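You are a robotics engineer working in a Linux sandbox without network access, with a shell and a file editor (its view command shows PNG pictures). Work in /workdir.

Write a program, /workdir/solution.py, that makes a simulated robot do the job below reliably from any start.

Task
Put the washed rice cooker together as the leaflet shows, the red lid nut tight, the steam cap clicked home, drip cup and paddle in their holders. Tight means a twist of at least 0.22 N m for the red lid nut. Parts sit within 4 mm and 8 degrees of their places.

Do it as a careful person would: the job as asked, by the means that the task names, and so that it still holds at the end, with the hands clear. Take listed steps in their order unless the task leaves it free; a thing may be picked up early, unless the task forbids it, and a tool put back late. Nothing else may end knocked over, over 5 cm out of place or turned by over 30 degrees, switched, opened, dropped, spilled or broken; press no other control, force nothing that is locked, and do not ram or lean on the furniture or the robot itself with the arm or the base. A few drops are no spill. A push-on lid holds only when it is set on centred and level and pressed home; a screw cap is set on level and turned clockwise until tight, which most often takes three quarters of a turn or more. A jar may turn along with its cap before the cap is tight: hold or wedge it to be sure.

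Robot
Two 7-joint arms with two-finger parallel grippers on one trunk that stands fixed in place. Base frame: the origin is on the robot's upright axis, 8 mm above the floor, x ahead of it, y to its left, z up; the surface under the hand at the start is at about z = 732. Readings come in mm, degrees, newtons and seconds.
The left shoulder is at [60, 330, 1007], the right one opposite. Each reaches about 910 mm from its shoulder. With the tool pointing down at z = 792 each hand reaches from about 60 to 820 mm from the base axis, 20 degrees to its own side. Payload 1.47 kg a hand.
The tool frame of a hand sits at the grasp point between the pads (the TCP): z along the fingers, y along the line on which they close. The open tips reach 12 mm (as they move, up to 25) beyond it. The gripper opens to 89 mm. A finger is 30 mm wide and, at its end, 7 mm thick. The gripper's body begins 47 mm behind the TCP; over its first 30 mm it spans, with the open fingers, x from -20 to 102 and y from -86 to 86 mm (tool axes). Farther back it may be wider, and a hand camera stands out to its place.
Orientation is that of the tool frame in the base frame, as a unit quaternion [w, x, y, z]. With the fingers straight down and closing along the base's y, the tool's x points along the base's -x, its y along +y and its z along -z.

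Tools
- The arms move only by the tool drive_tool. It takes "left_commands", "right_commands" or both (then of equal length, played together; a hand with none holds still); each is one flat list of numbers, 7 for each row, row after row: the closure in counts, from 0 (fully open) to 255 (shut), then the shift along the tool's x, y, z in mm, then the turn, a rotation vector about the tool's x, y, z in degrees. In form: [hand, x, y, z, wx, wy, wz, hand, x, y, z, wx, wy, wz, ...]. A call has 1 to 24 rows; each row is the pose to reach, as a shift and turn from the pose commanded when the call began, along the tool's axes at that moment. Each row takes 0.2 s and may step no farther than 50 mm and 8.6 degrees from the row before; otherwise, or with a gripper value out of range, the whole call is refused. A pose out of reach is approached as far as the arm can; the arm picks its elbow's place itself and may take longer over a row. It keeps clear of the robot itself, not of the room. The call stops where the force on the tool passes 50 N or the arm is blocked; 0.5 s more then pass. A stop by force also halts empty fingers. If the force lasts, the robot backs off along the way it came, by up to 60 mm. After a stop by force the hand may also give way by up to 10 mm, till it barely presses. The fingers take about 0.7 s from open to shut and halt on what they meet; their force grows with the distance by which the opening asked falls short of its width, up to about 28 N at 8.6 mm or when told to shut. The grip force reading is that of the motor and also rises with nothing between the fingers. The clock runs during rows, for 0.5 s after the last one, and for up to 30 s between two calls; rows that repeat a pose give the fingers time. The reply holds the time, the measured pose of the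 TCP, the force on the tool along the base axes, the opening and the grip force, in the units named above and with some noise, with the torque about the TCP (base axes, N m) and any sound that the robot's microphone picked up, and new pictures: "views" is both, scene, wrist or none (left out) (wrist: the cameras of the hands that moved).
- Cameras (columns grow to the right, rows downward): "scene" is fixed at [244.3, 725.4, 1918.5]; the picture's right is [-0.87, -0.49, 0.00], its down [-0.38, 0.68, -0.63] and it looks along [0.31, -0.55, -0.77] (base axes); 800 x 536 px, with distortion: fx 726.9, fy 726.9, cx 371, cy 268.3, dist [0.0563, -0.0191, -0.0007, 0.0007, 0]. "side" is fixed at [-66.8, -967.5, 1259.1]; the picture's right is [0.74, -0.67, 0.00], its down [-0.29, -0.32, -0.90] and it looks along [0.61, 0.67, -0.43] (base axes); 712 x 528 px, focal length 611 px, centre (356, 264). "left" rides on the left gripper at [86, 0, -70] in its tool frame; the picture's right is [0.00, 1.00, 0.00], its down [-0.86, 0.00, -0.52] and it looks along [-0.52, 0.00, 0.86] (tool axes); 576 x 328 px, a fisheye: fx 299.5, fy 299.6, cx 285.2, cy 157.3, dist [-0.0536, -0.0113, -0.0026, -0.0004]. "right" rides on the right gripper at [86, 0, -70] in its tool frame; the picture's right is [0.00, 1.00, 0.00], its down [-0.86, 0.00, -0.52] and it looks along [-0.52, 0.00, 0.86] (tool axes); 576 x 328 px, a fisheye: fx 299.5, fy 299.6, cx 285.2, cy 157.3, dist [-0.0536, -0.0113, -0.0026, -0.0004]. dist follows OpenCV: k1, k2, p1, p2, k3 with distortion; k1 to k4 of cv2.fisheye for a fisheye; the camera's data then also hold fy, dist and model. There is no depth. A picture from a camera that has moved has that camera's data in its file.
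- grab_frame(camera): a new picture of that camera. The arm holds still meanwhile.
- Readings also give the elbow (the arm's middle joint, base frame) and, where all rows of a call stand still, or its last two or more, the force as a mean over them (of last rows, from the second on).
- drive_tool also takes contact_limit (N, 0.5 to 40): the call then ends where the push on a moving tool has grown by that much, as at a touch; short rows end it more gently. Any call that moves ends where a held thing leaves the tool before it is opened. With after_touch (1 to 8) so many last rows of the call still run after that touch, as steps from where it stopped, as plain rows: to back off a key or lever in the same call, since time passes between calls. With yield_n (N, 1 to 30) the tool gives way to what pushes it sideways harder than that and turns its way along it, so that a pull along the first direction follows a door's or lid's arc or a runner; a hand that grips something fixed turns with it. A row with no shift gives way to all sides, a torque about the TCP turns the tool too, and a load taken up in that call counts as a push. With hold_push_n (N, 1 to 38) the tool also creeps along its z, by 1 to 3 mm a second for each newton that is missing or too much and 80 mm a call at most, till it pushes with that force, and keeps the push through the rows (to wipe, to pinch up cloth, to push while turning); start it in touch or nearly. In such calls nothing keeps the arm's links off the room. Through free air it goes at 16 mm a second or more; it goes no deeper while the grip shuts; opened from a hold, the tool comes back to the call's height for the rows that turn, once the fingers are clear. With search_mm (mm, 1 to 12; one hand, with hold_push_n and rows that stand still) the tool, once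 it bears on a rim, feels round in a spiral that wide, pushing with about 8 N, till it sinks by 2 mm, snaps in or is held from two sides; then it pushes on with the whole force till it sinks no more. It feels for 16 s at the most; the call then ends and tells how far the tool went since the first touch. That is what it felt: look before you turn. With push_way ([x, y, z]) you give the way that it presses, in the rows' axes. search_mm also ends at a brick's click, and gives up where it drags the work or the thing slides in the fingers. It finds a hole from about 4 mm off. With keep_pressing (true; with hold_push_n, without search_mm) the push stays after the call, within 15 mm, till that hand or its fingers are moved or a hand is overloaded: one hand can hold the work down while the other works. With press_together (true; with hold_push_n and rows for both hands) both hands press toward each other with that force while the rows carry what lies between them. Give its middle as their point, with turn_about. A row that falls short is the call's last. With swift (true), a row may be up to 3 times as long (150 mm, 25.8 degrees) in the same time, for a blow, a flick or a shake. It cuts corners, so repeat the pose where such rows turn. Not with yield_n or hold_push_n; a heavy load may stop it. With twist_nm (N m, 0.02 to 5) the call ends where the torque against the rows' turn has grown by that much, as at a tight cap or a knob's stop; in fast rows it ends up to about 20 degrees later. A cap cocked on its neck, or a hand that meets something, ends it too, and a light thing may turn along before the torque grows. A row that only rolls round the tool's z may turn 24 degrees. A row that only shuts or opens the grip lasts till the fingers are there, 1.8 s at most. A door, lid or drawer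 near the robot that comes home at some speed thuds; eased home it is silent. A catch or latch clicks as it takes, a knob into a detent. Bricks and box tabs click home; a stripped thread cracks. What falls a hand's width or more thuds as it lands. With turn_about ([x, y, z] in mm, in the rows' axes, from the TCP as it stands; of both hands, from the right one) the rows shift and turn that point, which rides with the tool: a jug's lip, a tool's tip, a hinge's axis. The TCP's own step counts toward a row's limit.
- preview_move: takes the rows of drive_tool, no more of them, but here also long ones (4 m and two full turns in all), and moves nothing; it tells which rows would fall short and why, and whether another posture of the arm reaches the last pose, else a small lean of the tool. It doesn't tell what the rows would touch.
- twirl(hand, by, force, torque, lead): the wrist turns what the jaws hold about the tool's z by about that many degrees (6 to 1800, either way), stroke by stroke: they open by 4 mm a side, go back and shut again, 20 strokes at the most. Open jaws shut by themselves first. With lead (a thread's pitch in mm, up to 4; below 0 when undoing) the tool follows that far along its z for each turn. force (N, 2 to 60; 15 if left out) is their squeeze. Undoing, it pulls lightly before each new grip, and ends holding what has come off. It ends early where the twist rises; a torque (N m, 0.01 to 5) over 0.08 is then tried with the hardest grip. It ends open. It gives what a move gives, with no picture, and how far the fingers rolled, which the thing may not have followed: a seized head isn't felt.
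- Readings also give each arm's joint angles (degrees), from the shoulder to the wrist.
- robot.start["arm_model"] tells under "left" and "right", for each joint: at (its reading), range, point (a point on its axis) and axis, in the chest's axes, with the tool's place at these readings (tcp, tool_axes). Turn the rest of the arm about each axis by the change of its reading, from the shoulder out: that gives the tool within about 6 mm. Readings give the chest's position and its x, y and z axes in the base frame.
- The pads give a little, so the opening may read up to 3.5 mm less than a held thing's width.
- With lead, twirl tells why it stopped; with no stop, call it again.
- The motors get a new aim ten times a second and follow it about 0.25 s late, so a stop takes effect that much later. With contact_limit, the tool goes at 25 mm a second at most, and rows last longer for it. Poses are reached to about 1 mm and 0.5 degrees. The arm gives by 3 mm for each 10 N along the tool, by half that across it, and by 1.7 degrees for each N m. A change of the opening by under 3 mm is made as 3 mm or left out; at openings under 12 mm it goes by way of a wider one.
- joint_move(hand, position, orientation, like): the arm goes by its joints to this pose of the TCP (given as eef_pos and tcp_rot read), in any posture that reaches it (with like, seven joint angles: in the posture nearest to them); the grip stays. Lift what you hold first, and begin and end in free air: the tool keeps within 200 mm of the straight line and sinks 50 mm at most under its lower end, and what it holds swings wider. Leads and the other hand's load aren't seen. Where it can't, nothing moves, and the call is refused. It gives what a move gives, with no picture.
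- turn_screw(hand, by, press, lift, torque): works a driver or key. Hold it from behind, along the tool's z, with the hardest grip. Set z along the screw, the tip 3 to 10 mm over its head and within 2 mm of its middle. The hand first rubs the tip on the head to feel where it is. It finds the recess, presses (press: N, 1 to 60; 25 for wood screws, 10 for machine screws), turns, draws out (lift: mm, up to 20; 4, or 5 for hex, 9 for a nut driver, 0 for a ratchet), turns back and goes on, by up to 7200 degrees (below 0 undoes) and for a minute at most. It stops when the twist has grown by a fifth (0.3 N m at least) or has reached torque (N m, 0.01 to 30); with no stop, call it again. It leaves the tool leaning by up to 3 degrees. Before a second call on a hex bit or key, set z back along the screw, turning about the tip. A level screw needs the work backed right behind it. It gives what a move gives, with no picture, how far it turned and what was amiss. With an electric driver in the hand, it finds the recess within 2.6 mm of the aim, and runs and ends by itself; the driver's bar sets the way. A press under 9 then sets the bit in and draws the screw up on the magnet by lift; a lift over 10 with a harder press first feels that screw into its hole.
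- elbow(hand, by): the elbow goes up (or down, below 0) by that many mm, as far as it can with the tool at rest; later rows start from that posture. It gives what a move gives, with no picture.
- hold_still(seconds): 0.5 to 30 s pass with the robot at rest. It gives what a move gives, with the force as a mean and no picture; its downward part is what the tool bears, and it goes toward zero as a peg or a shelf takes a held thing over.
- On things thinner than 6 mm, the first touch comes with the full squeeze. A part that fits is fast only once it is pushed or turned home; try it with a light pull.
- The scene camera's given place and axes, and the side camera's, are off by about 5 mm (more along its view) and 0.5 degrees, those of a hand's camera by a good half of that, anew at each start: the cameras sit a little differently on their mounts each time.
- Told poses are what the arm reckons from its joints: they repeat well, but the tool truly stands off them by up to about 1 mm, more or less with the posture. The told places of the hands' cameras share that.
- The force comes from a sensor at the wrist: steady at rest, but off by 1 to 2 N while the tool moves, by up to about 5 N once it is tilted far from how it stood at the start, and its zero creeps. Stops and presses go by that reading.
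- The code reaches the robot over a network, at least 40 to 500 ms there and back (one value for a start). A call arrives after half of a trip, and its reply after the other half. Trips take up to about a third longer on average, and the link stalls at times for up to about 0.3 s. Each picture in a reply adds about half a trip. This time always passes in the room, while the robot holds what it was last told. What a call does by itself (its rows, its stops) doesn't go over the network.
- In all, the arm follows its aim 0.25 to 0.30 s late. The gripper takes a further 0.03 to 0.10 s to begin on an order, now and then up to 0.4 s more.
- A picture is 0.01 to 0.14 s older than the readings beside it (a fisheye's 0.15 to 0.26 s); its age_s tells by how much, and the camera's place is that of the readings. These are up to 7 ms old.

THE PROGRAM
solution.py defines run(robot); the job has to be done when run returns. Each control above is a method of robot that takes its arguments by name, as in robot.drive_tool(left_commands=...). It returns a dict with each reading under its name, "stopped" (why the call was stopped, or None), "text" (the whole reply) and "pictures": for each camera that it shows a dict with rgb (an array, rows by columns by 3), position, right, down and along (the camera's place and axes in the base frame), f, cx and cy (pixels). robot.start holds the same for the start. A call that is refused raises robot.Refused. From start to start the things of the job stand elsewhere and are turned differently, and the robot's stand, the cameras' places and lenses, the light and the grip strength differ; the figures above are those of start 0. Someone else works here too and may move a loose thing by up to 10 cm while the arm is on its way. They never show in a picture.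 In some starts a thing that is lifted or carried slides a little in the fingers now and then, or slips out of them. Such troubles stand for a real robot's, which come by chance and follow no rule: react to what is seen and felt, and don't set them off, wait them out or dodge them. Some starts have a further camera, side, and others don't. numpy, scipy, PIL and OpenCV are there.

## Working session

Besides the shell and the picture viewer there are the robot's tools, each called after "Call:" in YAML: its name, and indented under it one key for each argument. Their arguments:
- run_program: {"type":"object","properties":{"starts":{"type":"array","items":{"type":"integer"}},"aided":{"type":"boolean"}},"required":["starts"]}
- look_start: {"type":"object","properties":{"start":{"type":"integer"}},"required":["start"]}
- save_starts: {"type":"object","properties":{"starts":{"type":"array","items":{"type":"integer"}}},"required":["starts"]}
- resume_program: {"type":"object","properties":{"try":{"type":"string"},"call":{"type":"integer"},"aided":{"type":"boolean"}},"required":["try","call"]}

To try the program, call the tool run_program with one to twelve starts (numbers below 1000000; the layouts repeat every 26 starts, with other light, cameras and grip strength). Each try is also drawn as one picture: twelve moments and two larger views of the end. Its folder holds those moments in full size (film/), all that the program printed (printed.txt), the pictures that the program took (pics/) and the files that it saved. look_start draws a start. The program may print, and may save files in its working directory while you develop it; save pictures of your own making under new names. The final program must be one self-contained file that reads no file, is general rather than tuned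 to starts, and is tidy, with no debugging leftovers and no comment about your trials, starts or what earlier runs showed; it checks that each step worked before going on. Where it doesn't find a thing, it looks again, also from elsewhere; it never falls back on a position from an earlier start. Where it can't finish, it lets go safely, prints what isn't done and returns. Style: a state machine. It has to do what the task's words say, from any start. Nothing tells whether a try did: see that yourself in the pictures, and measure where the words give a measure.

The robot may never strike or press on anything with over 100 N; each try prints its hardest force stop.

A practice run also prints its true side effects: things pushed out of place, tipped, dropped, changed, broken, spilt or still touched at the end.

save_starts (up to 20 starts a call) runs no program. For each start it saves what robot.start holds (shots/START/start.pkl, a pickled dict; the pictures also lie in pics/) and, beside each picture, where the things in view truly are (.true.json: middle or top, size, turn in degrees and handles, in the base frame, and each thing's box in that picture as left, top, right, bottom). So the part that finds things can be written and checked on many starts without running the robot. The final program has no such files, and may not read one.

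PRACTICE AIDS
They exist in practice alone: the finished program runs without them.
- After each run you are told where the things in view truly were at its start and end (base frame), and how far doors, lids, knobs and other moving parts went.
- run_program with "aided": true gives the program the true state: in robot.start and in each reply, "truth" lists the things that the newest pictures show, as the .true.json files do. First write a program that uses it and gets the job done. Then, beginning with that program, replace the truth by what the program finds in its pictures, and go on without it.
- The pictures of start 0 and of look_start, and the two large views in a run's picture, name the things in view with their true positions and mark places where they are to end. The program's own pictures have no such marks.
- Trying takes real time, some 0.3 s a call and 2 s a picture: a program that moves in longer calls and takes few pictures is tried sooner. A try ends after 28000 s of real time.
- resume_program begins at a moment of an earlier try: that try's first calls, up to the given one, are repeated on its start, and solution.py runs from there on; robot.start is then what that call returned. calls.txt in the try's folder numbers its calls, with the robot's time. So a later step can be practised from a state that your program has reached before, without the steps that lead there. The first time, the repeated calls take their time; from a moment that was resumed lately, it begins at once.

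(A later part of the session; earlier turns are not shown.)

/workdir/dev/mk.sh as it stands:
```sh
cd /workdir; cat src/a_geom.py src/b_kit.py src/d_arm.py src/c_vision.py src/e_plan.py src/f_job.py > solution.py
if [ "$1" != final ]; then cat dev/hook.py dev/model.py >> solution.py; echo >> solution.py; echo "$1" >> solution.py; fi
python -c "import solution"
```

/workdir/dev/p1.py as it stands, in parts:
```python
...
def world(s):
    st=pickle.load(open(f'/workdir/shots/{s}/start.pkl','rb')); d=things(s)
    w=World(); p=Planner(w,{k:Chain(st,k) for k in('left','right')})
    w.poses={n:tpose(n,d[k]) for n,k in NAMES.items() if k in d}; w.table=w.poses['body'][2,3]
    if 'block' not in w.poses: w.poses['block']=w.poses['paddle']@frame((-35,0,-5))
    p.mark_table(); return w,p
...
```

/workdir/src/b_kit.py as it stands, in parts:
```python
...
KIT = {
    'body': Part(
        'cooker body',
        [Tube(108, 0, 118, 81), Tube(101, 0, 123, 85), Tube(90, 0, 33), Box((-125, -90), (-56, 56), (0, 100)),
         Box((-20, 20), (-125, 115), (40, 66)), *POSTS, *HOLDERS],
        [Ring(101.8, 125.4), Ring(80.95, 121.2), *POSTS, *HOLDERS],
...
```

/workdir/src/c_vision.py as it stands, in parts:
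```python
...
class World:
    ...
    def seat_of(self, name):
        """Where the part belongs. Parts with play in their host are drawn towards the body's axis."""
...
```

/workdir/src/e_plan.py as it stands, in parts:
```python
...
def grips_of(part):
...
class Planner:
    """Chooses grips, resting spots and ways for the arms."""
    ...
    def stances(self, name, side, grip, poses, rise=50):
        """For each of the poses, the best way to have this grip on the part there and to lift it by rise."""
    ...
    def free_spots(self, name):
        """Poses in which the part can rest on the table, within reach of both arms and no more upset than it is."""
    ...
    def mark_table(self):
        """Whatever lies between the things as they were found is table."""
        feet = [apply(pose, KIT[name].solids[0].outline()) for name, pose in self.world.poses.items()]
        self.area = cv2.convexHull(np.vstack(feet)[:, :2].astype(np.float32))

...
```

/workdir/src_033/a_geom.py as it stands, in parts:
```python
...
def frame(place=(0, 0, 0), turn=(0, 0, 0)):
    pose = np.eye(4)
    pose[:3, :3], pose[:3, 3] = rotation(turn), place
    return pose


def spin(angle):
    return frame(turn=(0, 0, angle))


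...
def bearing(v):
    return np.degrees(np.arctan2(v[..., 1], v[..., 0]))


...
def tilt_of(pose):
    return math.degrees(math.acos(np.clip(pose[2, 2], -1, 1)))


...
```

```bash
cd /workdir; cat src/d_arm.py
```

```text
# ---------------------------------------------------------------- the arms

OPEN = 88.8
CAMERA_AT = vec(86, 0, -70)
CAMERA_ALONG = vec(-.52, 0, .86)
PAD = vec(0, 0, 15)
STRAIGHT_WRIST = 10


def tip_reach(opening):
    """How far the fingertips stand beyond the TCP: they swing forward as they close."""
    return math.sqrt(55 ** 2 - (opening / 2 - 9) ** 2) - 30.5


OPEN_FINGERS = [Line([(x, side * y, z) for x, y, z in corners]) for side in (-1, 1) for corners in (
    [(14, 44, 10), (-14, 44, 10), (-14, 44.1, -24)], [(15, 47, 10.75), (15, 55, 10.75)],
    [(15, 52.2, 11), (15, 52.2, -4)])]


def finger_boxes(opening):
    """What the fingers hide from their camera, in the tool frame."""
    tip, pad = tip_reach(opening), opening / 2
    return [Box((-x, x), sorted((side * (pad + inner), side * (pad + outer))), (tip - back, tip - front))
            for side in (-1, 1)
            for x, inner, outer, front, back in
            ((15.5, 0, 10, 0, 40), (17, 3, 16, 22, 60), (19, 8, 25, 42, 75), (19, 8, 50, 60, 80))]


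def hand_spheres(opening):
    """The hand as spheres (x, y, z, radius) in the tool frame."""
    tip, pad = tip_reach(opening), opening / 2
    finger = [(x, pad + 4, tip - back, 4) for x in (-12, 0, 12) for back in (3, 14)]
    finger += [(x, pad + 6, tip - 28, 6) for x in (-10, 10)]
    finger += [(x, y, z, r) for x in (-10, 10) for y, z, r in
               ((pad + 10, tip - 45, 8), (pad + 24, tip - 60, 10), (pad / 2 + 45, -68, 16))]
    spheres = finger + [(x, -y, z, r) for x, y, z, r in finger]
    spheres += [(0, y, -68, 22) for y in (-24, 0, 24)]
    spheres += [(0, 0, -112, 42), (48, 0, -92, 24), (86, 0, -68, 23), (88, 0, -95, 25), (-38, 0, -148, 36),
                (0, 0, -165, 48), (0, 0, -215, 50), (0, 0, -260, 50)]
    return np.array(spheres, float)


class Chain:
    """Kinematics of one arm, for many postures at once."""

    def __init__(self, start, side):
        model = start['arm_model'][side]
        chest = shifted(frame(), start['chest position'])
        chest[:3, :3] = np.transpose(start['chest axes'])
        self.zero = vec(*model['at'])
        self.low, self.high = np.transpose(model['range'])
        self.points = apply(chest, model['point'])
        self.axes = unit(np.array(model['axis']) @ chest[:3, :3].T)
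        self.tool = chest @ frame(model['tcp'], turn_of(np.transpose(model['tool_axes'])))
        self.shoulder = self.points[0]
        self.roll_sense = round(self.axes[6] @ self.tool[:3, 2])

    def forward(self, joints):
        """Tool poses, and a point and the direction of each joint's axis."""
        pose = np.tile(np.eye(4), (len(joints), 1, 1))
        points, axes = [], []
        for point, axis, angle in zip(self.points, self.axes, (joints - self.zero).T):
            points.append(pose[:, :3, :3] @ point + pose[:, :3, 3])
            axes.append(pose[:, :3, :3] @ axis)
            step = np.tile(np.eye(4), (len(joints), 1, 1))
            step[:, :3, :3] = rotation(angle[:, None] * axis)
            step[:, :3, 3] = point - step[:, :3, :3] @ point
            pose = pose @ step
        return pose @ self.tool, np.stack(points, 1), np.stack(axes, 1)

    def between(self, start, end, shares):
        """Poses and joints at these shares of the way by the joints from one (pose, joints) to another."""
        weights = np.c_[1 - shares, shares]
        poses, joints = map(np.array, zip(start, end))
        offsets = (poses - self.forward(joints)[0])[:, :3, 3]
        return shifted(self.forward(weights @ joints)[0], weights @ offsets), weights @ joints

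    def solve(self, poses, seed=None, rise=0):
        """Elbow-up joint angles for the poses, and how strained each is (inf: out of reach, or when raised by rise)."""
        poses = np.asarray(poses)
        joints = np.zeros((len(poses), 7)) + (vec(0, 10, 0, 90, 0, 60, 0) if seed is None else seed)
        if seed is None:
            joints[:, 0] = self.axes[0, 2] * bearing(poses[:, :3, 3] - 200 * poses[:, :3, 2] - self.shoulder)
        ease = vec(1, 1, .05, 1, 1, 1, 3)
        for _ in range(45):
            now, points, axes = self.forward(joints)
            miss = np.c_[poses[:, :3, 3] - now[:, :3, 3],
                         200 * np.radians(turn_of(poses[:, :3, :3] @ now[:, :3, :3].transpose(0, 2, 1)))]
            if norm(miss).max() < .05:
                break
            slopes = np.concatenate([np.cross(axes, now[:, None, :3, 3] - points), 200 * axes], 2)
            eased = slopes * ease[:, None]
            step = eased @ np.linalg.solve(slopes.transpose(0, 2, 1) @ eased + 50 * np.eye(6), miss[..., None])
            step = np.degrees(step[..., 0])
            step *= np.minimum(1, 15 / (np.abs(step[:, :6]).max(1, keepdims=True) + 1e-9))
            joints += step
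            joints[:, 6] = wrap(joints[:, 6])
            joints[:, :6] = np.clip(joints[:, :6], self.low[:6], self.high[:6])
        reach = np.maximum(norm(points[:, 5] - self.shoulder), norm(points[:, 5] + rise * UP - self.shoulder))
        room = np.minimum(joints - self.low, self.high - joints).min(1)
        strain = (np.maximum(reach - 590, 0) / 35) ** 2 + (np.maximum(300 - reach, 0) / 50) ** 2 \
            + (joints[:, 4] / 90) ** 2 + (joints[:, 6] / 130) ** 2 + (np.maximum(joints[:, 5] - 110, 0) / 30) ** 2 \
            + np.clip((2 * STRAIGHT_WRIST - joints[:, 5]) / STRAIGHT_WRIST, 0, 2.5)
        return joints, np.where((norm(miss) < .5) & (reach < (643 if rise else 647)) & (room > 6), strain, np.inf)


class Arm:
    """One arm: its latest readings, the pose that it was last told, and its moves."""

    def __init__(self, robot, side):
        self.robot, self.side = robot, side
        self.chain = Chain(robot.start, side)
        self.closure, self.heard = 0, ''
        self.read(robot.start)
        self.aim = self.pose

    def read(self, reply):
        w, x, y, z = reply[self.side + '_tcp_rot']
        self.pose = frame(reply[self.side + '_eef_pos'], Rotation.from_quat([x, y, z, w]).as_rotvec(degrees=True))
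        self.joints = vec(*reply[self.side + '_joint angles'])
        self.force = vec(*reply[self.side + '_contact_force'])
        self.torque = vec(*reply[self.side + '_wrist_torque'])
        self.width = reply[self.side + '_width']
        self.stopped = reply['stopped'] or ('out of reach' if 'out of reach' in reply['text'] else None)
        self.heard += ' '.join(line for line in reply['text'].splitlines() if 'heard' in line)

    def drive(self, poses, **options):
        rows = [[self.closure, *step[:3, 3], *turn_of(step)] for step in inv(self.aim) @ np.array(poses)]
        self.read(self.robot.drive_tool(**{self.side + '_commands': np.ravel(rows).tolist()}, **options))
        self.aim = self.pose if self.stopped else poses[-1]

    def glide(self, goal, stride=20, twist=6, point=vec(0, 0, 0), **options):
        """Goes to goal with point (tool frame) on a straight line; tells whether it got there without a stop."""
        start = self.aim
        shift, turn = apply(goal, point) - apply(start, point), turn_of(inv(start) @ goal)
        count = max(1, math.ceil(max(norm((goal - start)[:3, 3]) / stride, norm(turn) / twist)))
        poses = [shifted(start @ frame(point, turn * t), shift * t) @ frame(-point)
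                 for t in np.arange(1, count + 1) / count]
        for first in range(0, count, 24):
            self.drive(poses[first:first + 24], **options)
            if self.stopped:
                return False
        return True

    def nudge(self, shift, stride=20, **options):
        return self.glide(shifted(self.aim, shift), stride, **options)

    def settle(self, goal, point):
        """Works off the joints' friction until the readings put point (tool frame) where goal has it."""
        for gain in (.8, .6, .5, .5, .5):
            miss, turn = apply(goal, point) - apply(self.pose, point), turn_of(inv(self.pose) @ goal)
            if norm(miss[:2]) < .45 and abs(miss[2]) < 1 and norm(turn) < .6:
                return
            if norm(miss) > 8:
                raise Trouble('the %s arm does not get to its place' % self.side)
            aim = self.aim @ frame(point, turn * gain * (norm(turn) > .3)) @ frame(-vec(*point))
            self.glide(shifted(aim, miss * gain))

    def reach(self, goal, point):
        self.glide(goal)
        self.settle(goal, point)

    def sink(self, goal, limit, stride=4, up=UP):
        """Goes straight against up to goal's level; tells whether something that bears limit stopped it."""
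        for _ in range(4):
            before = self.pose
            if self.nudge((goal - self.pose)[:3, 3] @ up * up, stride, contact_limit=limit):
                return False
            if (before - self.pose)[:3, 3] @ up < 1:
                break
        return True

    def screw(self, angle, twist, pitch=0, **options):
        """Rolls the hand by angle, following a thread; tells whether it got there without a stop."""
        steps = np.linspace(0, angle, 1 + max(1, math.ceil(abs(angle) / twist)))[1:]
        self.drive([self.aim @ frame((0, 0, pitch * step / 360), (0, 0, step)) for step in steps], **options)
        return not self.stopped

    def swing(self, pose, joints, splits=3):
        """Goes to pose by the joints, in halves where the robot refuses the whole way."""
        x, y, z, w = Rotation.from_matrix(pose[:3, :3]).as_quat().tolist()
        try:
            self.read(self.robot.joint_move(hand=self.side, position=pose[:3, 3].tolist(),
                                            orientation=[w, x, y, z], like=joints.tolist()))
        except self.robot.Refused:
            if not splits:
                raise
            middle = (self.joints + joints) / 2
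            self.swing(self.chain.forward(middle[None])[0][0], middle, splits - 1)
            self.swing(pose, joints, splits - 1)
        self.aim = self.pose if self.stopped else pose
        self.check_way()

    def ferry(self, start, end, **options):
        """Goes from one (pose, joints) to another, starting and ending softly so that a load is not shaken loose."""
        probe, _ = self.chain.between(start, end, np.linspace(0, 1, 11))
        steps = inv(probe[:-1]) @ probe[1:]
        count = 3 + 10 * max(norm(steps[:, :3, 3]).max() / 20, norm(turn_of(steps)).max() / 4.5)
        legs = math.ceil(count / 24)
        eased = np.sin(np.linspace(0, math.pi / 2, 1 + math.ceil(count / legs))[1:]) ** 2
        for leg in range(legs):
            self.drive(self.chain.between(start, end, (leg + eased) / legs)[0], **options)
            self.check_way()

    def check_way(self):
        if self.stopped:
            raise Trouble('the %s arm was stopped on its way: %s' % (self.side, self.stopped))

    def fingers(self, opening):
        closure = round(float(np.clip(255 * (1 - opening / OPEN), 0, 255)))
        if closure != self.closure:
            self.closure = closure
            self.drive([self.aim])

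    def picture(self):
        self.read(self.robot.hold_still(seconds=.5))
        return self.robot.grab_frame(camera=self.side)['pictures'][self.side]
```

```bash
cd /workdir/dev; cut -d' ' -f1,2 /tmp/p6?.txt | tr '\n' ';' | cut -c1-1800; echo; cat p1.py; cat > p7.py <<'E'
from p1 import *
rng=np.random.default_rng(104)
for s in range(104,133):
    w,p=world(s%26)
    d=frame((680+rng.uniform(-20,20),-120+rng.uniform(-40,40),rng.uniform(-8,8)),(0,0,rng.uniform(-4,4)))@frame((-680,120,0));
    for k in('pot','cup','lid','plate'): w.poses[k]=w.poses[k]@spin(rng.uniform(-12,12))
    w.poses={k:d@v for k,v in w.poses.items()}; w.table+=d[2,3]; p.mark_table()
for k,v in w.poses.items(): print(k,v[:3,3].round(),round(bearing(v[:3,0])))
P=KIT['pot']; goal=w.seat_of('pot')
for side in p.chains:
  for g in grips_of(P):
    a,=p.stances('pot',side,g,[w.poses['pot']]); b,=p.stances('pot',side,g,[goal],P.entry+P.sag)
    if np.isfinite(a.cost) or np.isfinite(b.cost): print(side,round(180-tilt_of(g.pose)),round(a.cost,1),round(b.cost,1))
print(len(p.free_spots('pot')))
E
python p7.py
```

```text
29 pot:r40^359;30 pot:l50^358;31 pot:l50^358;32 pot:l50^358;33 pot:l50^358;34 pot:l40^409;35 pot:l30^359;36 pot:l50^358;37 pot:l50^358;38 pot:l40^359;39 pot:l50^358;40 pot:l40^359;41 pot:l40^359;42 pot:l30^359;43 pot:l50^358;44 pot:l40^359;45 pot:l50^358;46 pot:l40^359;47 pot:l50^408;48 pot:l40^359;49 pot:l60^356;50 pot:l30^359;51 pot:l40^359;52 pot:l40^359;53 pot:l40^359;54 pot:l50^358;55 pot:l50^358;56 pot:r60^316;57 pot:l40^359;58 pot:l50^358;59 pot:l40^359;60 pot:l40^359;61 pot:l30^359;62 pot:l40^359;63 pot:l50^358;64 pot:l40^359;104 pot:l50^358;105 pot:l40^359;106 pot:l50^358;107 pot:l50^358;108 pot:l50^358;109 pot:l40^359;110 pot:l50^358;111 pot:l50^358;112 pot:l50^358;113 pot:l30^359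;114 pot:l40^359;115 pot:r50^358;116 pot:l40^359;117 pot:l30^359;118 pot:l50^358;119 pot:l50^358;120 pot:l40^359;121 pot:l50^358;122 pot:l40^359;123 pot:l60^356;124 pot:l40^359;125 pot:l40^359;126 pot:l40^359;127 pot:l60^356;128 pot:l40^359;129 pot:l40^359;130 pot:l60^356;131 pot:l40^359;132 pot:--;133 pot:r40^319;134 pot:l50^358;135 pot:l40^359;136 pot:l50^358;137 pot:l40^359;138 pot:l40^359;139 pot:l30^359;

from v import *
exec(open('/workdir/src/e_plan.py').read())
def world(s):
    st=pickle.load(open(f'/workdir/shots/{s}/start.pkl','rb')); d=things(s)
    w=World(); p=Planner(w,{k:Chain(st,k) for k in('left','right')})
    w.poses={n:tpose(n,d[k]) for n,k in NAMES.items() if k in d}; w.table=w.poses['body'][2,3]
    if 'block' not in w.poses: w.poses['block']=w.poses['paddle']@frame((-35,0,-5))
    p.mark_table(); return w,p
if __name__=='__main__':
  for s in range(int(sys.argv[1]),int(sys.argv[2])):
    w,p=world(s); o=[]; t=time.time()
    for n in ORDER:
        goal=w.seat_of(n)
        if n in sys.argv[3:] or len(sys.argv)==3:
          o.append(n+':')
          for k in range(3):
            try: m=p.next_move(n,goal,[])
            except Trouble: o[-1]+='--'; break
            o[-1]+=f'{m.side[0]}{(180-tilt_of(m.grip.pose))*np.sign(m.grip.pose[2,0]+1e-6):.0f}'+(f'w{m.grip.hold.width:.0f}h{bearing(m.grip.pose[:3,1])+90:.0f}' if n=='cup' else '')+f'/{m.cost:.0f}'+'!'*int(min(m.pick.joints[5],m.put.joints[5])<10); w.poses[n]=m.put.pose
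            if m.kind=='seat': break
            o[-1]+='>'
        w.poses[n]=goal
    print(s,*o,'%.1f'%(time.time()-t))
body [ 686. -153.  739.] -10
pot [949. 105. 739.] 8
insert [722.  78. 739.] -10
gasket [ 507. -397.  739.] -19
plate [ 799. -446.  739.] -13
lid [ 570. -641.  739.] -16
nut [589. 156. 739.] 21
cap [679. 294. 749.] 9
pin [668. 338. 744.] 9
weight [790. 167. 739.] -20
paddle [744. 324. 744.] 9
cup [ 755. -626.  739.] -3
block [709. 319. 739.] 9
left 30 inf 3.8
left 40 inf 2.9
left 50 inf 4.3
left 60 inf 6.1
left 60 inf 6.4
right 30 inf 3.3
right 40 inf 3.3
right 50 inf 4.2
right 60 inf 5.8
right 30 inf 3.4
right 40 inf 4.4
right 50 inf 5.7
right 60 inf 7.1
0
```

```bash
cd /workdir; cat dev/hook.py; ls runs | tail -15; cat dev/part.sh
```

```text
# ================= dev hook
import pickle as _pk, time as _time, sys as _sys, traceback as _tb
np.set_printoptions(precision=1, suppress=True, linewidth=220)
_NAMES={'body':'rice cooker body','pot':'inner pot','insert':'steaming insert','gasket':'grey sealing gasket','plate':'steel pressure plate','lid':'cream lid shell','nut':'red lid nut','cap':'black steam cap','pin':'red float pin','weight':'pressure weight','paddle':'rice paddle','cup':'drip cup','block':'draining block'}
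_SHORT={v:k for k,v in _NAMES.items()}
_MID={'body':(-8.5,2.5,74.5),'plate':(9.5,0,26.5),'pot':(0,0,56),'insert':(0,0,31),'gasket':(0,0,7),'lid':(0,0,20),'nut':(0,0,12),'cap':(0,0,13),'pin':(0,0,15),'weight':(0,0,13),'paddle':(0,0,82.5),'cup':(0,0,24),'block':(0,0,21)}
class _Rec:
    def __init__(s, robot, save=True):
        s.r=robot; s.Refused=robot.Refused; s.start=robot.start; s.n=0; s.T={}; s.t=0; s.fresh=set()
        s.f=open('log.pkl','wb') if save else None; s.dump(('start',{},dict(robot.start))); s.truth(robot.start)
    def dump(s,x):
        if s.f: _pk.dump(x,s.f); s.f.flush()
    def truth(s,r):
        if 'truth' in r and r.get('pictures'):
            s.fresh={_SHORT.get(t['name']) for t in r['truth']}; s.T.update({_SHORT[t['name']]:t for t in r['truth'] if t['name'] in _SHORT})
    def __getattr__(s,k):
        def f(**kw):
            try: r=getattr(s.r,k)(**kw)
            except s.Refused as e: s.dump((k,kw,str(e))); print('    REFUSED',k,str(e)[:150]); raise
            s.n+=1; s.dump((k,kw,dict(r))); s.truth(r); s.t=r.get('time',s.t)
            side=kw.get('hand') or ('left' if 'left_commands' in kw else 'right')
            if k in('drive_tool','joint_move'):
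                o={a:b for a,b in kw.items() if a in('contact_limit','twist_nm','yield_n','hold_push_n')}
                c=kw.get(side+'_commands')
                print('      .%d'%s.n,side[0],np.array(c[-7:]) if c else 'J %s'%np.round(r[side+'_joint angles']).astype(int),o or '',np.array(r[side+'_eef_pos']),'F',np.array(r[side+'_contact_force']),'T%.2f'%r[side+'_wrist_torque'][2],'w',r[side+'_width'],(r['stopped'] or '')[:70],*[l for l in r['text'].splitlines() if 'heard' in l])
            return r
        return f
def _err(n,pose):
    t=_R.T.get(n)
    if t is None or pose is None: return '-' if pose is None else '@%s'%pose[:3,3]
    per=360/len(KIT[n].turns); e=apply(pose,_MID[n])-t['centre']
    return 'err %s yaw %.1f tilt %.1f/%d%s'%(e,((bearing(pose[:3,0])-t['yaw']-90+per/2)%per-per/2)*(per>20),tilt_of(pose),t['tilt'],'' if n in _R.fresh else ' stale')
def _patch():
    tr,fi=World.track,World.find
    def track(s,n,views,prior,spread,pivot=frame()):
        p,sh=tr(s,n,views,prior,spread,pivot); d=inv(prior@pivot)@p@pivot
        print('   track',_sys._getframe(1).f_code.co_name,n,'%.2f'%sh,'d',d[:3,3],turn_of(d),_err(n,p),'| prior',_err(n,prior)); _LOG.append((_R.n,_sys._getframe(1).f_code.co_name,n,views,prior,spread,pivot,p,sh,dict(s.poses),dict(_R.T),set(_R.fresh))) if _KEEP else 0
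        return p,sh
    def find(s,n,*a,**k):
        p,m=fi(s,n,*a,**k); (m>0) and print('   find',n,'%.2f'%m,_err(n,p)); return p,m
    fp,hu=World.find_propped,World.hunt
    def find_propped(s,n,*a,**k):
        p,m=fp(s,n,*a,**k); print('   find',n,'%.2f'%m,_err(n,p),'propped'); return p,m
    def hunt(s,n,*a,**k):
        p,m=hu(s,n,*a,**k); (_sys._getframe(1).f_code.co_name in('see_held','follow','sight')) and print('   hunt',n,'%.2f'%m,_err(n,p)); return p,m
    World.find_propped,World.hunt=find_propped,hunt
    World.track,World.find=track,find
    import inspect
    for k in _STATES:
        def wrap_(k,f):
            def g(s,*a):
                print('==',k,s.todo[:1],'call',_R.n,'t %.0f'%_R.t,'cpu %.0f'%_time.process_time())
                n0=s.todo[0] if s.todo else None; r=f(s,*a)
                if k=='inspect':
                    q=inv(s.world.poses['body'])@s.world.poses[n0]; T=_R.T; B=frame(T['body']['centre'],(0,0,T['body']['yaw']+90))@frame(-vec(*_MID['body'])) if T else None
                    print('   INSP',n0,'est',apply(q,_MID[n0])[:2],'tilt %.1f'%tilt_of(q),'true',T and apply(inv(B),T[n0]['centre'])[:2],T and T[n0]['tilt'])
                if k=='plan' and s.todo and s.move: m=s.move; print('   move',m.side,m.kind,'w',m.grip.hold.width,'lean %.0f'%((180-tilt_of(m.grip.pose))*np.sign(m.grip.pose[2,0]+1e-6)),'cost %.1f'%m.cost,m.pick.joints.round(),m.put.joints.round())
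                return r
            return g
        if hasattr(Job,k): setattr(Job,k,wrap_(k,getattr(Job,k)))
_STATES='survey take_nut advance look_again plan approach search grasp carry set_down align lower tighten run_down centre click press release check inspect recover put_back give_up finish recentre press_cap leave_nut put_aside turn_cup poise'.split()
def _inject():
    rng=np.random.default_rng(int(_R.start['left_eef_pos'][0]*10)+_SEED); carry=Job.carry; left=dict(_DROP)
    def c(s):
        mode=left.pop(s.name,None); arm=s.arm
        if mode=='tumble':
            p=(arm.pose@s.held)[:3,3]; sp=min(s.planner.free_spots(s.name),key=lambda q:norm(q[:3,3]-arm.chain.shoulder-(560,0,-270)))[:3,3]
            for k in range(60):
                h=shifted(tool(bearing(sp-arm.chain.shoulder)+rng.uniform(-80,80),rng.uniform(40,75))@spin(rng.choice([-1,1])*rng.uniform(90,170)),sp+(0,0,55+k))
                j,st=arm.chain.solve([h])
                if np.isfinite(st[0]) and s.planner.arm_gap(arm.side,h[None],j,70,(s.name,))[0]>12: break
            s.travel(arm,h); arm.fingers(70); arm.fingers(0); s.check_hold()
        if mode=='slip':
            ferry,swing=arm.ferry,arm.swing
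            def f(a,b,**o):
                if norm((a[0]-b[0])[:2,3])<100: return ferry(a,b,**o)
                del arm.ferry; t=rng.uniform(.1,1); print('   INJECT at %.2f'%t)
                P,J=arm.chain.between(a,b,np.array([t])); ferry(a,(P[0],J[0])); arm.fingers(arm.width+12); arm.fingers(0); s.check_hold()
            arm.ferry=f
        return carry(s)
    Job.carry=c; fin=Job.finish
    def f(s):
        if _DROP and len(s.todo)>1: print('Not done: SKIP',s.todo.pop(0)); s.failures=0; s.failed_moves=[]; return s.plan
        return fin(s)
    Job.finish=f
_DROP={}; _SEED=0; _PRE=False
_LOG=[]; _KEEP=False; _ONLY=None
def run(robot, save=True):
    global _R,_J
    if 'arm_model' not in robot.start: robot.start.update(ARM_MODEL)
    _R=_Rec(robot,save); _inject(); _patch(); _J=Job(_R)
    if _ONLY: _J.todo=list(_ONLY)
    if _PRE:
        for a in _J.arms.values(): a.closure=1; a.fingers(OPEN)
        def stock(views):
            w=_J.world; w.table=_R.T['body']['foot_top_z'][0]; _R.grab_frame(camera='scene')
            for n,t in _R.T.items(): w.poses[n]=frame((*t['centre'][:2],t['foot_top_z'][0]),(0,0,t['yaw']+90))@frame(-vec(*_MID[n])*(1,1,0))
            if 'block' not in w.poses: w.poses['block']=w.poses['paddle']@inv(KIT['paddle'].on_block)
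            _J.done=ORDER[:ORDER.index(_ONLY[0])]
            for n in _J.done: w.poses.setdefault(n,w.seat_of(n))
        _J.world.take_stock=stock
        def area(): _J.planner.area=np.float32([(450,-650),(880,-650),(880,400),(450,400)])
        _J.planner.mark_table=area
    try: _J.run()
    except Exception: print(_tb.format_exc())
    o=[]
    if _R.T:
        _R.grab_frame(camera='scene'); T=_R.T
        def seat(n): return frame() if n=='body' else seat(KIT[n].host)@KIT[n].seat
        B=frame(T['body']['centre'],(0,0,T['body']['yaw']+90))@frame(-vec(*_MID['body'])); B[2,3]=T['body']['foot_top_z'][0]
        for n in [n for n in ORDER if n in T]:
            e=norm(apply(inv(B),T[n]['centre'])-apply(seat(n),_MID[n]))
            if e>2.9 or T[n]['tilt']>3: o.append('%s %.1f/%d'%(n,e,T[n]['tilt']))
    print('END',_J.todo[:1],'t%.0f'%_R.t,*o)
    if save: print('-'*2600)
035_start50
035_start55
036_start49
037_start29
038_start12
039_start61
039_start62
039_start63
039_start64
039_start65
039_start66
039_start67
039_start68
039_start69
039_start70
# part.sh run part [grep -v pattern]: the log of one part
sed -n "/== plan \['$2/,\$p" /workdir/runs/${1/_/_start}/printed.txt | awk -v p="$2" '/^== /&&$3!~p{exit} {print}' | sed -E 's/ +/ /g; s/\[ /[/g; s/ \]/]/g; s/contact_limit/cl/; s/stopped in row ([0-9]+) \([a-z]+ hand\): the force on the tool changed by as mu?c?h?/TOUCH\1/; s/-0\. /0 /g; s/([^0-9])0\. /\10 /g; s/ cpu [0-9]+//' | grep -v "${3:-^ \.[0-9]}" | cut -c1-${4:-150}
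```

```bash
cd /workdir; grep -n "== plan \['cup'\]" runs/039_start6[24]/printed.txt | head; cat > /tmp/cant.txt <<'E'
_PRE=True; _ONLY=['cup']
_st=Planner.stances
def _s2(s,name,side,grip,poses,rise=50):
    r=_st(s,name,side,grip,poses,rise)
    if name=='cup' and len(poses)==1 and np.allclose(poses[0],s.world.seat_of('cup')): r[0].cost=np.inf
    return r
Planner.stances=_s2
E
bash dev/mk.sh "$(cat /tmp/cant.txt)"; head -3 runs/039_start62/calls.txt
```

```text
runs/039_start62/printed.txt:622:== plan ['cup'] call 490 t 753 cpu 32
runs/039_start62/printed.txt:646:== plan ['cup'] call 509 t 800 cpu 35
runs/039_start64/printed.txt:871:== plan ['cup'] call 740 t 1346 cpu 89
runs/039_start64/printed.txt:895:== plan ['cup'] call 759 t 1400 cpu 91
1 4.5 s joint_move
2 5.6 s hold_still
3 5.7 s grab_frame
```

Call:
resume_program:
  try: "039_start62"
  call: 490
  aided: true

```text
start 62: the program ran to its end; ended at 882 s after 85 calls; force stops 0; side effects: none; picture: runs/040_start62/film.png
truly, at the start (base frame, mm): rice cooker body middle [685.0, -122.0, 823.0], turned -92.0 degrees; inner pot middle [866.0, 193.0, 804.0], turned -104.0 degrees; steaming insert middle [559.0, 131.0, 779.0], turned -98.0 degrees; grey sealing gasket middle [643.0, -378.0, 755.0], turned -89.0 degrees; steel pressure plate middle [864.0, -371.0, 775.0], turned -90.0 degrees; cream lid shell middle [629.0, -623.0, 768.0], turned -119.0 degrees; pressure weight middle [648.0, 250.0, 762.0], turned -63.0 degrees; red float pin middle [562.0, 362.0, 768.0], turned -85.0 degrees; drip cup middle [870.0, -505.0, 772.0], turned -96.0 degrees; rice paddle middle [637.0, 344.0, 836.0], turned -85.0 degrees; red lid nut middle [584.0, 245.0, 760.0], turned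 -90.0 degrees; black steam cap middle [571.0, 318.0, 771.0], turned -85.0 degrees; draining block middle [604.0, 341.0, 769.0], turned -85.0 degrees
truly, at the end (base frame, mm): rice cooker body middle [685.0, -122.0, 823.0], turned -92.0 degrees; inner pot middle [695.0, -124.0, 839.0], turned -93.0 degrees; steaming insert middle [695.0, -124.0, 818.0], turned -115.0 degrees; grey sealing gasket middle [694.0, -124.0, 878.0], turned -106.0 degrees; steel pressure plate middle [704.0, -126.0, 906.0], turned -93.0 degrees; cream lid shell middle [694.0, -125.0, 908.0], turned -93.0 degrees; pressure weight middle [747.0, -127.0, 930.0], turned -96.0 degrees; red float pin middle [709.0, -73.0, 907.0], turned -48.0 degrees; drip cup middle [699.0, 3.0, 822.0], turned -92.0 degrees; rice paddle middle [687.0, -258.0, 861.0], turned -2.0 degrees; red lid nut middle [695.0, -125.0, 924.0], turned -132.0 degrees; black steam cap middle [704.0, -177.0, 913.0], turned -62.0 degrees; draining block middle [604.0, 341.0, 769.0], turned -85.0 degrees
---------------------------------------------------------------------------------------------------------------------------------------------------------------------------------------------------------------------------------------------------------------------------------------------------------------------------------------------------------------------------------------------------------------------------------------------------------------------------------------------------------------------------------------------------------------------------------------------------------------------------------------------------------------------------------------------------------------------------------------------------------------------------------------------------------------------------------------------------------------------------------------------------------------------------------------------------------------------------------------------------------------------------------------------------------------------------------------------------------------------------------------------------------------------------------------------------------------------------------------------------------------------------------------------------------------------------------------------------------------------------------------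------------------------------------------------------------------------------------------------------------------------------------------------------------------------------------------------------------------------------------------------------------------------------------------------------------------------------------------------------------------------------------------------------------------------------------------------------------------------------------------------------------------------------------------------------------------------------------------------------------------------------------------------------------------------------------------------------------------------------------------------------------------------------------------------------------------------------------------------------------------------------------------------------------------------------------------------------------------------------------------------------------------------------------------------------------------------------------------------------------------------------------------------------------------------------------------------------------
```

```bash
cd /workdir; bash dev/part.sh 040_62 cup NOTHING 170 | sed -n '/== align/,$p' | head -50
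```

```text
== align ['cup'] call 63 t 856
 track see_held cup 0.81 d [-0.5 0 -1.5] [-0.8 0.5 0.7] err [-1. -1.4 0.4] yaw 0.3 tilt 5.5/6 | prior err [-0.7 -2.1 -0.9] yaw 1.2 tilt 6.0/6
 track sight body 0.92 d [-0.7 -1.3 0.2] [0 0 -0.4] err [-0.7 -1.3 -0.3] yaw -0.4 tilt 0.0/0 | prior err [0 0. -0.5] yaw 0.0 tilt 0.0/0
== lower ['cup'] call 65 t 857
 .66 l [255. -4.8 2.5 26.7 0.7 -0.4 -0.3] [692.6 5.2 888.9] F [-0.4 -0.2 0.] T0.01 w 49.9 
 .67 l [255. 0.2 -0.4 -0.2 0 0 0.] [693.7 4.9 889.5] F [-0.7 -0.6 -0.5] T0.02 w 49.9 
 .68 l [255. -0.1 0.4 0.1 0 0 0.] [693.7 5.1 889.8] F [-0.4 -0.4 -0.1] T0.00 w 49.9 
 .69 l [255. -0.1 0.4 0.2 0 0 0.] [692.5 4.7 889.2] F [-0.4 -0.4 0.] T0.01 w 49.9 
 .70 l [255. -0.2 -0.3 0 0 0 0.] [693.4 5.2 889.9] F [-0.5 -0.3 -0.1] T0.01 w 49.9 
 .71 l [255. -2.2 1. 8.3 0 0 0.] {'cl': 3} [693.4 5. 880.5] F [-0.6 -0.3 -0.1] T0.01 w 49.9 
 .72 l [255. -4.3 1.9 16.6 0 0 -0.] {'cl': 3} [693.5 5. 863.3] F [-0.4 -0.3 0.2] T0.00 w 49.9 
 .73 l [255. -3.8 1.7 14.5 0 0 0.] {'cl': 3} [692.8 5.5 861.7] F [0.4 -0.8 0.2] T0.02 w 49.9 TOUCH3
 .74 l [255. -3.4 1.5 12.9 0 0. -0.] {'cl': 3} [692.8 5.5 861.7] F [-0.3 -0.4 0.6] T0.01 w 49.9 TOUCH4
== release ['cup'] call 74 t 868
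 .75 l [71. 0 0 0 0 0. -0.] [692.8 5.5 861.6] F [-0.6 -0.3 0.] T0.01 w 64.5 
 .76 l [71. 12.2 -5.3 -46.1 0 0. -0.] [692.8 5.2 910.1] F [-0.5 -0.2 -0.1] T0.00 w 64.5 
== check ['cup'] call 76 t 870
 track sight body 0.83 d [-0.1 -0.2 0.1] [0 0. -0.1] err [-0.8 -1.4 -0.3] yaw -0.5 tilt 0.0/0 | prior err [-0.7 -1.3 -0.3] yaw -0.4 tilt 0.0/0
 track sight cup 1.00 d [0.2 -0.9 0.1] [0 0. 0.4] err [-1.1 -0.3 0.3] yaw -0.0 tilt 0.0/0 | prior err [-0.9 -1.2 0.2] yaw -0.4 tilt 0.0/0
== advance ['cup'] call 78 t 871
The drip cup is in place.
```

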